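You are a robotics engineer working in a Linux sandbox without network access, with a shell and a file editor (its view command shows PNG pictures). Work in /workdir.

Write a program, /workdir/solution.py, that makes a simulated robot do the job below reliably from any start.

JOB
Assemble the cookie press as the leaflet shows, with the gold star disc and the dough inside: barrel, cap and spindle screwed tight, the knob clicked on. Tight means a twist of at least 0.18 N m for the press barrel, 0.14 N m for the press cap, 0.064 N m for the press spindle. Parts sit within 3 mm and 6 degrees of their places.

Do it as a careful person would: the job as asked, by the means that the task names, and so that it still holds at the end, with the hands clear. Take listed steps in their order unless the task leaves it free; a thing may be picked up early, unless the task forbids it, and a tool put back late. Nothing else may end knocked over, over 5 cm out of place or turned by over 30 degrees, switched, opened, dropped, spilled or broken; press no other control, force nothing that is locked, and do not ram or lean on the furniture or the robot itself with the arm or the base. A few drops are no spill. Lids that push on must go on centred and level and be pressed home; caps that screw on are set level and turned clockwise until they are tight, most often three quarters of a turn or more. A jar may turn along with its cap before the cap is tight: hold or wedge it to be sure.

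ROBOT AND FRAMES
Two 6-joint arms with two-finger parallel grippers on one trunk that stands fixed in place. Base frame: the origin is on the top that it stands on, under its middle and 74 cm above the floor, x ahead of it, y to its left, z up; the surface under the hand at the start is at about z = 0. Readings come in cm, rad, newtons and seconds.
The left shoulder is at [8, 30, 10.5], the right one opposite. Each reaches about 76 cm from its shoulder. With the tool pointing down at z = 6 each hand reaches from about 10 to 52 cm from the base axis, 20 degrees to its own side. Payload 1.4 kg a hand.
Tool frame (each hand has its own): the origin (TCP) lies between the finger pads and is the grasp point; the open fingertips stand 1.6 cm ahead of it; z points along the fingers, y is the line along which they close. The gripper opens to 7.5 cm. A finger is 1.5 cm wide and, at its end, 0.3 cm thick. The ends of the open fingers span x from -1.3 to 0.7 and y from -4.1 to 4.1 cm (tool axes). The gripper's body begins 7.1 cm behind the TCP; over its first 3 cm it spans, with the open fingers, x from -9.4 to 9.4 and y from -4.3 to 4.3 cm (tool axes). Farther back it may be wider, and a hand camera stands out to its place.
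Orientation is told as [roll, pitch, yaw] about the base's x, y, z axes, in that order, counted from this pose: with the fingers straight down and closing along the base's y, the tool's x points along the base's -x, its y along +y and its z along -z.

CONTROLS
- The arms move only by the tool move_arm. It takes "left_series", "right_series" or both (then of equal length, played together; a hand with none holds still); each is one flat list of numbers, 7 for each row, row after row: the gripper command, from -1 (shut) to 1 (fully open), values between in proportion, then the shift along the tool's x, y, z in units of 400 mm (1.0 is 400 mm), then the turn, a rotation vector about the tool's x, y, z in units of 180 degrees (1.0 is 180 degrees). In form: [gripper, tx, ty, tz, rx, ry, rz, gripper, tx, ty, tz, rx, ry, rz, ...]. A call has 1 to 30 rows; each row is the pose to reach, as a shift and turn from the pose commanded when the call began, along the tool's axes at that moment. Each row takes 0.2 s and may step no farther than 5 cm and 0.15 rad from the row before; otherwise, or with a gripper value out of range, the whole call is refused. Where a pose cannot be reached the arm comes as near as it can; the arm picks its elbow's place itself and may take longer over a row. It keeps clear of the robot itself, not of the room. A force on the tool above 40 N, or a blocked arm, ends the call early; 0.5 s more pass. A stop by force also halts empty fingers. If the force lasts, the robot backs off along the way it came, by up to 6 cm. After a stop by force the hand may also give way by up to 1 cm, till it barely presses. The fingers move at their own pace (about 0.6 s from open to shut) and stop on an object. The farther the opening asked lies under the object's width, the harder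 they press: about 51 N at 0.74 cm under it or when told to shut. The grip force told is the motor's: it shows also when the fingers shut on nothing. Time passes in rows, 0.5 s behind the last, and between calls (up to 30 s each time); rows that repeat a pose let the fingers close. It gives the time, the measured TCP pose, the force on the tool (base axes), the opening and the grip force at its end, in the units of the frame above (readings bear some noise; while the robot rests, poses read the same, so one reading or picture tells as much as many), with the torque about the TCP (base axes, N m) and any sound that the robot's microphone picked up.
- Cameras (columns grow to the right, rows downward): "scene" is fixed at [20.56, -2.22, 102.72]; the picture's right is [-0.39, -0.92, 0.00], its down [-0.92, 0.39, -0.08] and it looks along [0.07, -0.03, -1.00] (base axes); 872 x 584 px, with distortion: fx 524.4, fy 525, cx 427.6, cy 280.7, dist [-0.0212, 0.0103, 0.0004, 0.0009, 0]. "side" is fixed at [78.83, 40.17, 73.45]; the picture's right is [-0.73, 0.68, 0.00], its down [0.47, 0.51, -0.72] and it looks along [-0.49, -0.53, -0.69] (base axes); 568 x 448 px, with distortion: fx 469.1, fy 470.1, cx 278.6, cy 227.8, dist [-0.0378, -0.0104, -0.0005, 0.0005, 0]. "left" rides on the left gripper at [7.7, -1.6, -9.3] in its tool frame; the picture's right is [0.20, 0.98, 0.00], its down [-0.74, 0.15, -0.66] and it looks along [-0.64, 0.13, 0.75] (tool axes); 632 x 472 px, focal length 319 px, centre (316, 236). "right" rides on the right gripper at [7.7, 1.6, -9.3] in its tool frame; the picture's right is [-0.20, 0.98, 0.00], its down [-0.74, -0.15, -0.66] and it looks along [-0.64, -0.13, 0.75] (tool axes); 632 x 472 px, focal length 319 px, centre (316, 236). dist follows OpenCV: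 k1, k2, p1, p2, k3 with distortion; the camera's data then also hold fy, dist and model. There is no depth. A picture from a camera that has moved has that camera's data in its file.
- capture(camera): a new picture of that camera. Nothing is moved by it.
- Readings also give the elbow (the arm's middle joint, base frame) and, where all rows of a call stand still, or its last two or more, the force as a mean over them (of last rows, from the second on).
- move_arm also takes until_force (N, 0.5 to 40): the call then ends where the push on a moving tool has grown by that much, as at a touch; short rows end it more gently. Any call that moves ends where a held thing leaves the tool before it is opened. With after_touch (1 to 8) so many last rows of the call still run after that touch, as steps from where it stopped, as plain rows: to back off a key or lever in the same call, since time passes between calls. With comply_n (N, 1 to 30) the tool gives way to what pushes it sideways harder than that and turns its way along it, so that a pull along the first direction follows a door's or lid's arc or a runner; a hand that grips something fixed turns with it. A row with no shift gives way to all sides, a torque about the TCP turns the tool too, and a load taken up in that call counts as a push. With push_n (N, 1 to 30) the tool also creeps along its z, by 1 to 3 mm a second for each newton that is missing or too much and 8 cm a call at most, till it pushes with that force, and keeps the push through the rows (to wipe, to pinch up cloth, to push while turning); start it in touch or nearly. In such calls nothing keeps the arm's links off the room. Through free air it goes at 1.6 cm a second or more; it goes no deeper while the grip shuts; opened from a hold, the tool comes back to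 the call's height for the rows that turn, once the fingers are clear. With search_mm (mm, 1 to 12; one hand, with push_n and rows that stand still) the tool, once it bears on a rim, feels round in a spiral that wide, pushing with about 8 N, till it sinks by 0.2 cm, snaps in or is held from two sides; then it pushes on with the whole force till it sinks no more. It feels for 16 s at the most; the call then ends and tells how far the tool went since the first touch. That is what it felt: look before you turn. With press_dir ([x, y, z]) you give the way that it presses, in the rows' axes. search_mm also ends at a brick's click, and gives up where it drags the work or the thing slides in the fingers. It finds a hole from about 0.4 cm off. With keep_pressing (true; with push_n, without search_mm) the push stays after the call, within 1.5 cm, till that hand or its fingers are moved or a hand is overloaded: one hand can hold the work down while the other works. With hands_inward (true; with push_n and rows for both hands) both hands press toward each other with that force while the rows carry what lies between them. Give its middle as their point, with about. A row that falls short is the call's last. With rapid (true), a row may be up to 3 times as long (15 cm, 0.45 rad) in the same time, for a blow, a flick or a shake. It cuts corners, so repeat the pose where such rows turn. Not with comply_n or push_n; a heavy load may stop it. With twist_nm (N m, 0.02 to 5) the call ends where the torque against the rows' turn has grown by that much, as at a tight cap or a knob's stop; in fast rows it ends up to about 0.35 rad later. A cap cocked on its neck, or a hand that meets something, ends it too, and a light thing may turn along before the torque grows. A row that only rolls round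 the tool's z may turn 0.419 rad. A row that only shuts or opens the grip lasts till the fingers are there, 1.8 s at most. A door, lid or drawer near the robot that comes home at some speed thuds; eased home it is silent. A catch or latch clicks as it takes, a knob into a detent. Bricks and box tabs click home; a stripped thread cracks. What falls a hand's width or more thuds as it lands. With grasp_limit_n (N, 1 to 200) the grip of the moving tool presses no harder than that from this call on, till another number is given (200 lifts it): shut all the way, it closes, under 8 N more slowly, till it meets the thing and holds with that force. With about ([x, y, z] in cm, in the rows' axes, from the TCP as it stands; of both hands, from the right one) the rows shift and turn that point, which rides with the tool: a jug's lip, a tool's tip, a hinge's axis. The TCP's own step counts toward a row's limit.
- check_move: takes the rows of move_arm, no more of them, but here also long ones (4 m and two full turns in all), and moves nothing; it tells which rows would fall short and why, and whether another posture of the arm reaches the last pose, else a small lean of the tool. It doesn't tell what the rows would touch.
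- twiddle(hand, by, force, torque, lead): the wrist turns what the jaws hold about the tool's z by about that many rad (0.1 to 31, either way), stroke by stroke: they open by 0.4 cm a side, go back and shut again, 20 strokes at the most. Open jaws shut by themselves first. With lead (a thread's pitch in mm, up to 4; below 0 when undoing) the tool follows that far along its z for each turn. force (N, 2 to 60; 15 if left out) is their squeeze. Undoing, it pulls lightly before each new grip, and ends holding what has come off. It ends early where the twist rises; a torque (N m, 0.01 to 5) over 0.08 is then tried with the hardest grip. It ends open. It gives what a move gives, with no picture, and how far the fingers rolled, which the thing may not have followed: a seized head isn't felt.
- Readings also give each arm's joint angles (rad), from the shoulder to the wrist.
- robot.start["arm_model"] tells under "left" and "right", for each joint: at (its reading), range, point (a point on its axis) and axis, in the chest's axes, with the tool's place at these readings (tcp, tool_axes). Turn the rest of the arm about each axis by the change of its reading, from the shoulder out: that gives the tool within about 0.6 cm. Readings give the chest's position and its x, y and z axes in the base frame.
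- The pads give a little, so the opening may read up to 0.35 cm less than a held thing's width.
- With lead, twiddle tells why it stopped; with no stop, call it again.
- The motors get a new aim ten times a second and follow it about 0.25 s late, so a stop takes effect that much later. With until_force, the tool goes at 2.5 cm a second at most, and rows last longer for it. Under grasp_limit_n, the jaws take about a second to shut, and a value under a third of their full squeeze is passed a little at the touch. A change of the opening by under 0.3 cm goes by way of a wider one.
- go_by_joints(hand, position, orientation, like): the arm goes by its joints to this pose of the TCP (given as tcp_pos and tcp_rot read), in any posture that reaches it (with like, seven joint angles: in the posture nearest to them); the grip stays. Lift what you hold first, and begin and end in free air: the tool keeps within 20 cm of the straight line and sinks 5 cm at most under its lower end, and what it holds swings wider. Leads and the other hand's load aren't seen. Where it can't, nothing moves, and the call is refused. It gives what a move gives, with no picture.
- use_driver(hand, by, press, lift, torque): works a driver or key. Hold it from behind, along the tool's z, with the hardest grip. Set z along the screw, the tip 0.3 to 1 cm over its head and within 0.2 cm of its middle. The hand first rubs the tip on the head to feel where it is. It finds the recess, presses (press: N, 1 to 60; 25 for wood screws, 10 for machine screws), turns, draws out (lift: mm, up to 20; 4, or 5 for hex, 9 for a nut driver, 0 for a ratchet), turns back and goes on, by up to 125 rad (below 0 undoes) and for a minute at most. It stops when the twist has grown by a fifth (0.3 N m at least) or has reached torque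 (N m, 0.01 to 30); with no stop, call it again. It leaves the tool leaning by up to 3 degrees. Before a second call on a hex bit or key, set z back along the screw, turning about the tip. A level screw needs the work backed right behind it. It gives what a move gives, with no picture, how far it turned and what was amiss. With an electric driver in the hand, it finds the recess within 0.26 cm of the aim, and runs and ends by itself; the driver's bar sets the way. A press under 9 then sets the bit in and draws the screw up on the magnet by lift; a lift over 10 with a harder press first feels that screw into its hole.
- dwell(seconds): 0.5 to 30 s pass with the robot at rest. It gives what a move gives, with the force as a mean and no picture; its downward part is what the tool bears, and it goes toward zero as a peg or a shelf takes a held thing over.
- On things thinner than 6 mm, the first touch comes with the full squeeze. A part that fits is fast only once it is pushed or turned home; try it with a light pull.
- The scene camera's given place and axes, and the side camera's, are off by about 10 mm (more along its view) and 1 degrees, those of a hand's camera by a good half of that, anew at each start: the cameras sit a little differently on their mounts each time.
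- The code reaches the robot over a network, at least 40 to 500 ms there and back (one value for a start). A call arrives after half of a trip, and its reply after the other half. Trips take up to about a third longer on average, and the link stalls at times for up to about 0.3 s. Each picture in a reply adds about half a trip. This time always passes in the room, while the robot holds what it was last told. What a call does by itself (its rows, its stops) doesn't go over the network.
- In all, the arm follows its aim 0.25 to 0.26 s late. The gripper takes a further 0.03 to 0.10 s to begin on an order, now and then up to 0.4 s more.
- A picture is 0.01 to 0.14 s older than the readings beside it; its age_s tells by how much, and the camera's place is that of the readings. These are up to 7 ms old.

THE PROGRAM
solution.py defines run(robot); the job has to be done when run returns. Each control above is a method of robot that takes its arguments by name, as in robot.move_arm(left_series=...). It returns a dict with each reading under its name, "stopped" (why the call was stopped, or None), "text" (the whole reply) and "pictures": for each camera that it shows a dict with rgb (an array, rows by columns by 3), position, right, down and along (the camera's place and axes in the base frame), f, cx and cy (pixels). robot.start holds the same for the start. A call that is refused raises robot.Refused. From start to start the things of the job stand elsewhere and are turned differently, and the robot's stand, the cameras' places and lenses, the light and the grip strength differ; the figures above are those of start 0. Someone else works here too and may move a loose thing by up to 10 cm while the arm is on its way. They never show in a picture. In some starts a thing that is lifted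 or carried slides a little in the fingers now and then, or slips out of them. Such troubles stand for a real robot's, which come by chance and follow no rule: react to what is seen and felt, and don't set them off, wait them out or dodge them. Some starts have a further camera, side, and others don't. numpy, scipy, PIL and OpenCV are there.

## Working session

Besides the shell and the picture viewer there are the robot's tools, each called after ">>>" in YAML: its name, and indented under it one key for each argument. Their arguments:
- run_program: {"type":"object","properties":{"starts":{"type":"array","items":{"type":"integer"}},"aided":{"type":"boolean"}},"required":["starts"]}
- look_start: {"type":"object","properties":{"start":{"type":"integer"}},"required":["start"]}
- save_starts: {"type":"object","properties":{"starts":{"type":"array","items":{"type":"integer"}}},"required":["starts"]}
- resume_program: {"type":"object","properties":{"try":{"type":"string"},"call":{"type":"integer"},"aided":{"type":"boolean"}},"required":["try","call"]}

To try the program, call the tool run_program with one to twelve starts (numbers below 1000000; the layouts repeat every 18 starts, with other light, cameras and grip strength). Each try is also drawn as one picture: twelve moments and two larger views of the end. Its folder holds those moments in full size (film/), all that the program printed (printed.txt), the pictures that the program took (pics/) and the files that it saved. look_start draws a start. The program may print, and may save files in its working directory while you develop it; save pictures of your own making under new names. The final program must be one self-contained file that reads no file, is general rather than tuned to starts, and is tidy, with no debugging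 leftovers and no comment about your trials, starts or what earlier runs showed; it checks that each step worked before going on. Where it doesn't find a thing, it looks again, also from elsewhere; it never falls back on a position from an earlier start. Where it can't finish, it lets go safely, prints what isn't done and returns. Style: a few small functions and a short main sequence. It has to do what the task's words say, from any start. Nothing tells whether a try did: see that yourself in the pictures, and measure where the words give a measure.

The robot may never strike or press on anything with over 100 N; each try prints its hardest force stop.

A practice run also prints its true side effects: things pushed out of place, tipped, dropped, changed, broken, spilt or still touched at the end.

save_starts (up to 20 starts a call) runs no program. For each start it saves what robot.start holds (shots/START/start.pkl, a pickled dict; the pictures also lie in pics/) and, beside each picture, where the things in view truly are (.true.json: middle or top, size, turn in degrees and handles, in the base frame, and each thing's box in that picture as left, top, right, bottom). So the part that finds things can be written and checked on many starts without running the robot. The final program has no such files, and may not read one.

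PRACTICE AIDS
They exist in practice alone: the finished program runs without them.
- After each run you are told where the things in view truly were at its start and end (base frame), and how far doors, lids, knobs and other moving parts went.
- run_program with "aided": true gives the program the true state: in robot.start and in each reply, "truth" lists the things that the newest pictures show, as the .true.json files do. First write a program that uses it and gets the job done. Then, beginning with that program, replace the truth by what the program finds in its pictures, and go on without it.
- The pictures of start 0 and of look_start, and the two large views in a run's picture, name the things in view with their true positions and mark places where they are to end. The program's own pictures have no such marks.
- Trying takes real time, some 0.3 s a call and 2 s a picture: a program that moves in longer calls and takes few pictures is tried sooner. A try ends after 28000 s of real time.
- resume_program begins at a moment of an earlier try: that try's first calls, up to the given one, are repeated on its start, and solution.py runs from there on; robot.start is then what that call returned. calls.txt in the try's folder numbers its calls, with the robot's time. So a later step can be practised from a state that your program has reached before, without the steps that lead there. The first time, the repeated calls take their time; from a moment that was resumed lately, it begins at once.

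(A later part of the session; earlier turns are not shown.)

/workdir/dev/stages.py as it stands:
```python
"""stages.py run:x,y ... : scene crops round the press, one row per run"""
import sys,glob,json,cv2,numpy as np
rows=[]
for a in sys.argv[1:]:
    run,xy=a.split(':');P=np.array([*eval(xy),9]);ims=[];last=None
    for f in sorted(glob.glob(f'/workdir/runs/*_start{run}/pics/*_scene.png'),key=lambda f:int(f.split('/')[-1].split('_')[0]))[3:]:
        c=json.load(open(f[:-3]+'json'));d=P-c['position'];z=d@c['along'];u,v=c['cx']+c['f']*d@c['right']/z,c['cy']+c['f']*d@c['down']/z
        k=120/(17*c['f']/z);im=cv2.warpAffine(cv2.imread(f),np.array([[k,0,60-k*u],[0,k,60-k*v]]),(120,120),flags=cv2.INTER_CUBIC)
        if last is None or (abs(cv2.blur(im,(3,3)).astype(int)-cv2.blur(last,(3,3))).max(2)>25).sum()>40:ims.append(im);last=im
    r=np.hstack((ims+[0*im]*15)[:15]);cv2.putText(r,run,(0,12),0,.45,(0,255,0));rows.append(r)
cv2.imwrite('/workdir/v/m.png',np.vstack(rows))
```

>>> run_program:
  starts: [1021,1023,1039,1041]

```text
start 1021: the program ran to its end; ended at 2120 s after 986 calls; force stops 0; side effects: none; picture: runs/047_start1021/film.png
truly, at the start (base frame, cm): press foot ring middle [41.1, 2.6, 2.9], turned -97.0 degrees; star disc middle [25.5, 13.2, 2.8], turned -90.0 degrees; sealing ring middle [33.5, 11.7, 2.8], turned -90.0 degrees; dough roll middle [16.3, 0.1, 1.8], turned -89.0 degrees; press piston middle [41.6, -10.8, 2.8], turned 178.0 degrees; press barrel middle [33.5, -7.1, 6.7], turned -137.0 degrees; press cap middle [15.8, -20.9, 1.5], turned -88.0 degrees; press spindle middle [34.5, -18.4, 2.1], turned 100.0 degrees; press knob middle [28.0, -37.5, 2.6], turned 180.0 degrees; slit disc middle [25.5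, 21.2, 2.8], turned -90.0 degrees; cookie press board middle [38.0, -1.8, 2.1], turned -90.0 degrees; leaflet middle [65.6, -3.7, 13.3], turned -89.0 degrees
truly, at the end (base frame, cm): press foot ring middle [30.7, 6.5, 2.9], turned 176.0 degrees; press barrel middle [30.7, 6.5, 8.7], turned 143.0 degrees; press cap middle [30.7, 6.5, 14.5], turned 41.0 degrees; press spindle middle [30.7, 6.5, 18.5], turned 178.0 degrees; press knob middle [30.7, 6.5, 23.1], turned -51.0 degrees; slit disc middle [25.5, 21.2, 2.8], turned -90.0 degrees; cookie press board middle [38.0, -1.8, 2.1], turned -90.0 degrees
At the cap: the right arm has no clear way.
The cookie press is assembled.

start 1023: the program ran to its end; ended at 1931 s after 987 calls; force stops 0; side effects: none; picture: runs/047_start1023/film.png
truly, at the start (base frame, cm): press foot ring middle [21.0, -17.0, 1.7], turned 45.0 degrees; star disc middle [30.5, 13.2, 2.8], turned -90.0 degrees; sealing ring middle [38.5, 11.7, 2.8], turned -90.0 degrees; dough roll middle [48.5, 12.8, 5.2], turned 100.0 degrees; press piston middle [28.2, -5.7, 2.8], turned 41.0 degrees; press barrel middle [46.3, 22.7, 6.7], turned 7.0 degrees; press cap middle [45.7, -32.9, 2.7], turned 106.0 degrees; press spindle middle [43.4, -10.2, 2.1], turned -44.0 degrees; press knob middle [37.6, -2.7, 2.6], turned -51.0 degrees; slit disc middle [30.5, 21.2, 2.8], turned -90.0 degrees; cookie press board middle [43.0, -1.8, 2.1], turned -90.0 degrees; leaflet middle [71.0, -2.8, 13.3], turned -90.0 degrees
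truly, at the end (base frame, cm): press foot ring middle [15.6, 1.4, 1.7], turned -118.0 degrees; press barrel middle [15.6, 1.4, 7.5], turned -84.0 degrees; press cap middle [15.6, 1.4, 13.3], turned 144.0 degrees; press spindle middle [15.6, 1.4, 17.3], turned -166.0 degrees; press knob middle [15.6, 1.4, 21.9], turned -78.0 degrees; slit disc middle [30.5, 21.2, 2.8], turned -90.0 degrees
The cookie press is assembled.

start 1039: the program ran to its end; ended at 2079 s after 999 calls; force stops 0; side effects: none; picture: runs/047_start1039/film.png
truly, at the start (base frame, cm): press foot ring middle [41.1, 2.6, 2.9], turned -97.0 degrees; star disc middle [25.5, 13.2, 2.8], turned -90.0 degrees; sealing ring middle [33.5, 11.7, 2.8], turned -90.0 degrees; dough roll middle [16.3, 0.1, 1.8], turned -89.0 degrees; press piston middle [41.6, -10.8, 2.8], turned 178.0 degrees; press barrel middle [33.5, -7.1, 6.7], turned -137.0 degrees; press cap middle [15.8, -20.9, 1.5], turned -88.0 degrees; press spindle middle [34.5, -18.4, 2.1], turned 100.0 degrees; press knob middle [28.0, -37.5, 2.6], turned 180.0 degrees; slit disc middle [25.5, 21.2, 2.8], turned -90.0 degrees; cookie press board middle [38.0, -1.8, 2.1], turned -90.0 degrees; leaflet middle [65.6, -3.7, 13.3], turned -89.0 degrees
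truly, at the end (base frame, cm): press foot ring middle [30.3, 6.6, 2.9], turned 6.0 degrees; press barrel middle [30.3, 6.6, 8.7], turned 161.0 degrees; press cap middle [30.3, 6.6, 14.5], turned -64.0 degrees; press spindle middle [30.3, 6.6, 18.5], turned -173.0 degrees; press knob middle [30.3, 6.6, 23.1], turned -38.0 degrees; slit disc middle [25.5, 21.2, 2.8], turned -90.0 degrees; cookie press board middle [38.0, -1.8, 2.1], turned -90.0 degrees
The cookie press is assembled.

start 1041: the program ran to its end; ended at 1854 s after 948 calls; force stops 0; side effects: none; picture: runs/047_start1041/film.png
truly, at the start (base frame, cm): press foot ring middle [21.0, -17.0, 1.7], turned 45.0 degrees; star disc middle [30.5, 13.2, 2.8], turned -90.0 degrees; sealing ring middle [38.5, 11.7, 2.8], turned -90.0 degrees; dough roll middle [48.5, 12.8, 5.2], turned 100.0 degrees; press piston middle [28.2, -5.7, 2.8], turned 41.0 degrees; press barrel middle [46.3, 22.7, 6.7], turned 7.0 degrees; press cap middle [45.7, -32.9, 2.7], turned 106.0 degrees; press spindle middle [43.4, -10.2, 2.1], turned -44.0 degrees; press knob middle [37.6, -2.7, 2.6], turned -51.0 degrees; slit disc middle [30.5, 21.2, 2.8], turned -90.0 degrees; cookie press board middle [43.0, -1.8, 2.1], turned -90.0 degrees; leaflet middle [71.0, -2.8, 13.3], turned -90.0 degrees
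truly, at the end (base frame, cm): press foot ring middle [19.5, 4.5, 1.7], turned -25.0 degrees; press barrel middle [19.5, 4.5, 7.5], turned -103.0 degrees; press cap middle [19.5, 4.5, 13.3], turned 155.0 degrees; press spindle middle [19.5, 4.5, 17.3], turned -170.0 degrees; press knob middle [19.5, 4.5, 21.9], turned -33.0 degrees; slit disc middle [30.5, 21.2, 2.8], turned -90.0 degrees
The cookie press is assembled.
```

```bash
cd /workdir && python3 dev/stages.py 1021:30.7,6.5 1023:15.6,1.4 1039:30.3,6.6 1041:19.5,4.5; for d in runs/045_start* runs/046_start* runs/047_start*; do echo "$d: $(tr '\n' '|' < $d/printed.txt)"; done; ls runs/047_start1021; grep -c . runs/047_start1021/calls.txt; grep -i -m5 "twist\|torque" runs/047_start1021/calls.txt | cut -c1-250; cmp solution.py final_v1.py && echo same
```

```text
runs/045_start1009: At the barrel: the left arm was stopped: stopped in row 8 (left hand): the held thing left the tool; the commanded pose is now the measured one.|At the cap: the cap is not where I saw it.|At the spindle: as the spindle lies, the hand has no room.|The cookie press is assembled.|
runs/045_start1011: The cookie press is assembled.|
runs/045_start1013: The cookie press is assembled.|
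runs/045_start1016: At the disc: the left arm was stopped: stopped in row 3 (left hand): the held thing left the tool; the commanded pose is now the measured one.|The cookie press is assembled.|
runs/045_start1018: The cookie press is assembled.|
runs/045_start1019: The cookie press is assembled.|
runs/045_start1020: The cookie press is assembled.|
runs/045_start1022: The cookie press is assembled.|
runs/046_start1024: The cookie press is assembled.|
runs/046_start1025: At the foot: the foot is not where I saw it.|The cookie press is assembled.|
runs/046_start1026: The cookie press is assembled.|
runs/046_start1028: At the dough: the dough does not sit right.|The cookie press is assembled.|
runs/046_start1030: At the barrel: as the foot lies, the hand has no room.|The cookie press is assembled.|
runs/046_start1032: The cookie press is assembled.|
runs/046_start1033: At the knob: the knob is not where I saw it.|The cookie press is assembled.|
runs/046_start1035: At the dough: the dough does not sit right.|The cookie press is assembled.|
runs/047_start1021: At the cap: the right arm has no clear way.|The cookie press is assembled.|
runs/047_start1023: The cookie press is assembled.|
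runs/047_start1039: The cookie press is assembled.|
runs/047_start1041: The cookie press is assembled.|
calls.txt
film
film.png
pics
printed.txt
solution.py
986
same
```

View /workdir/runs/047_start1021/film.png

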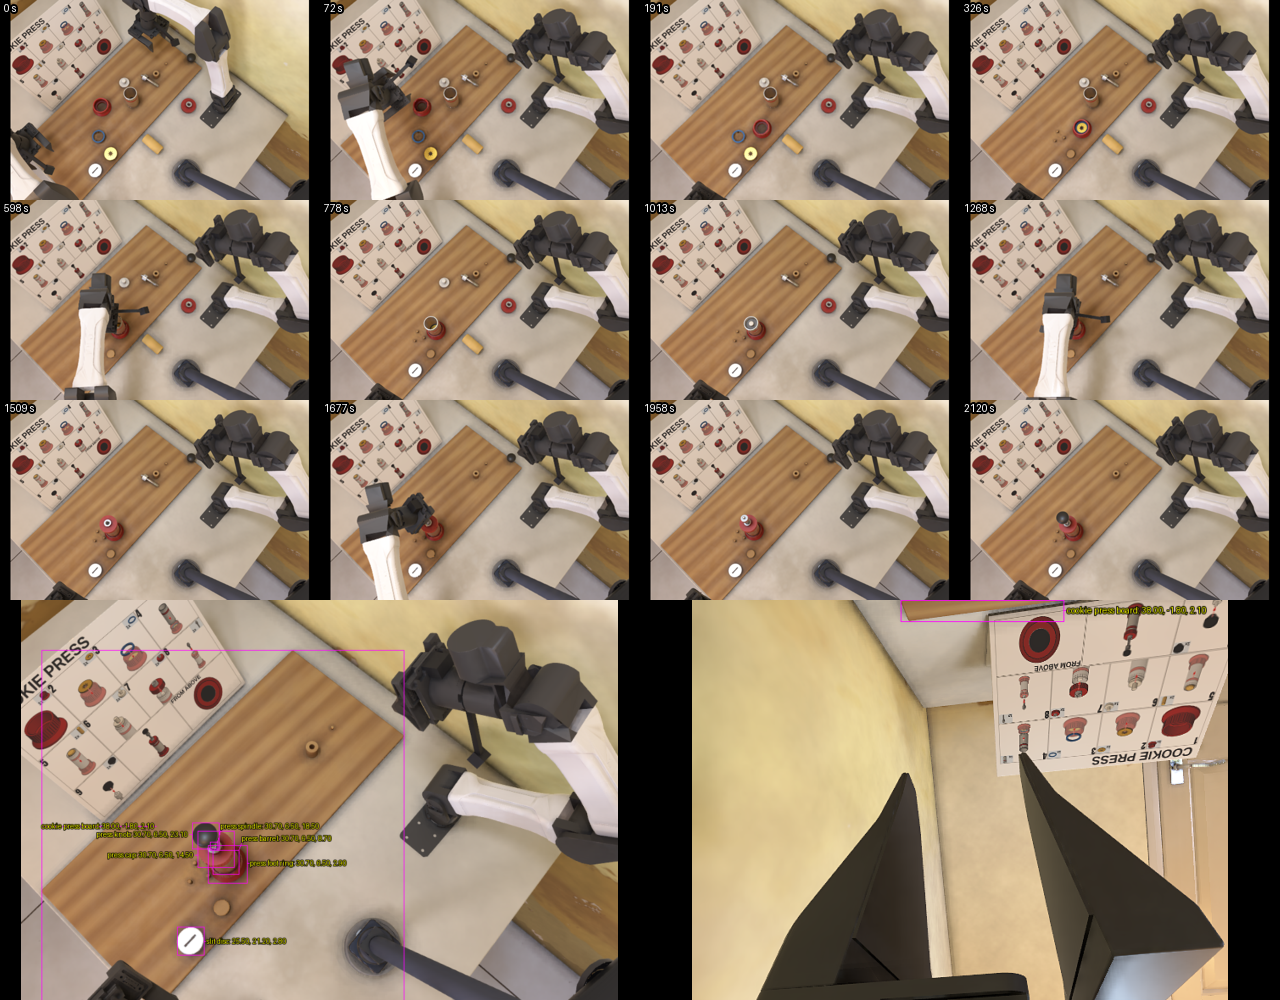

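View /workdir/v/m.png

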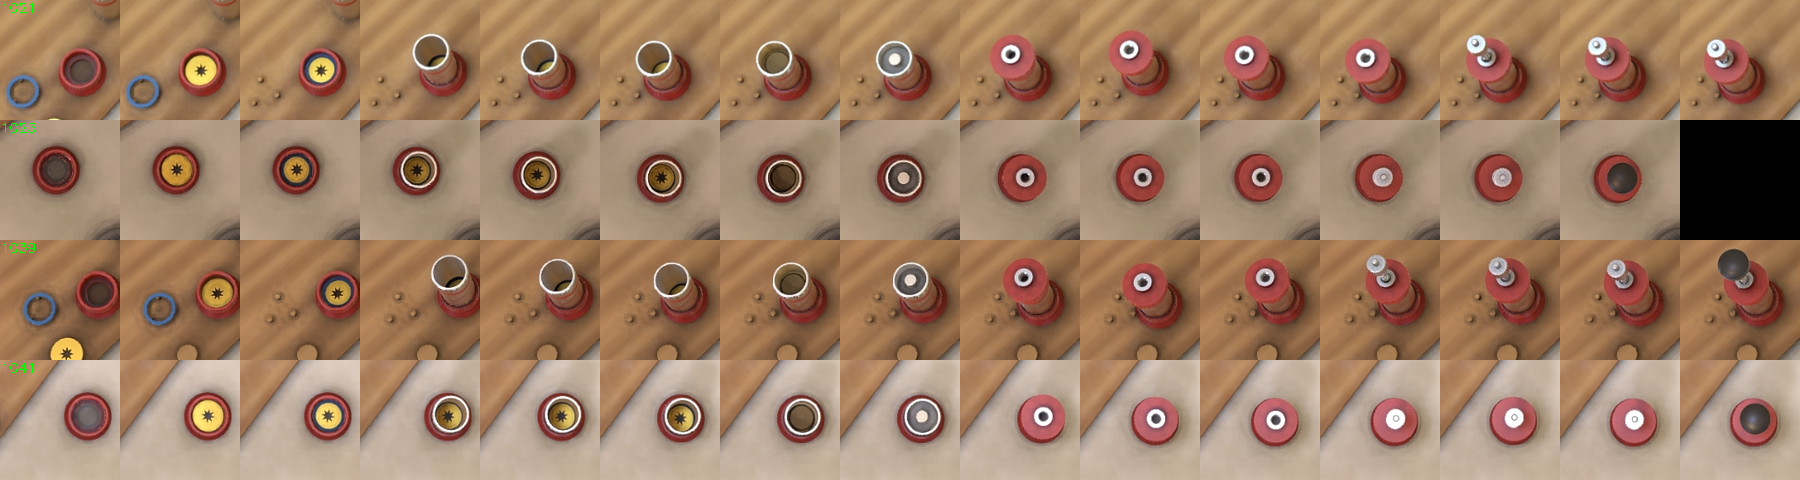

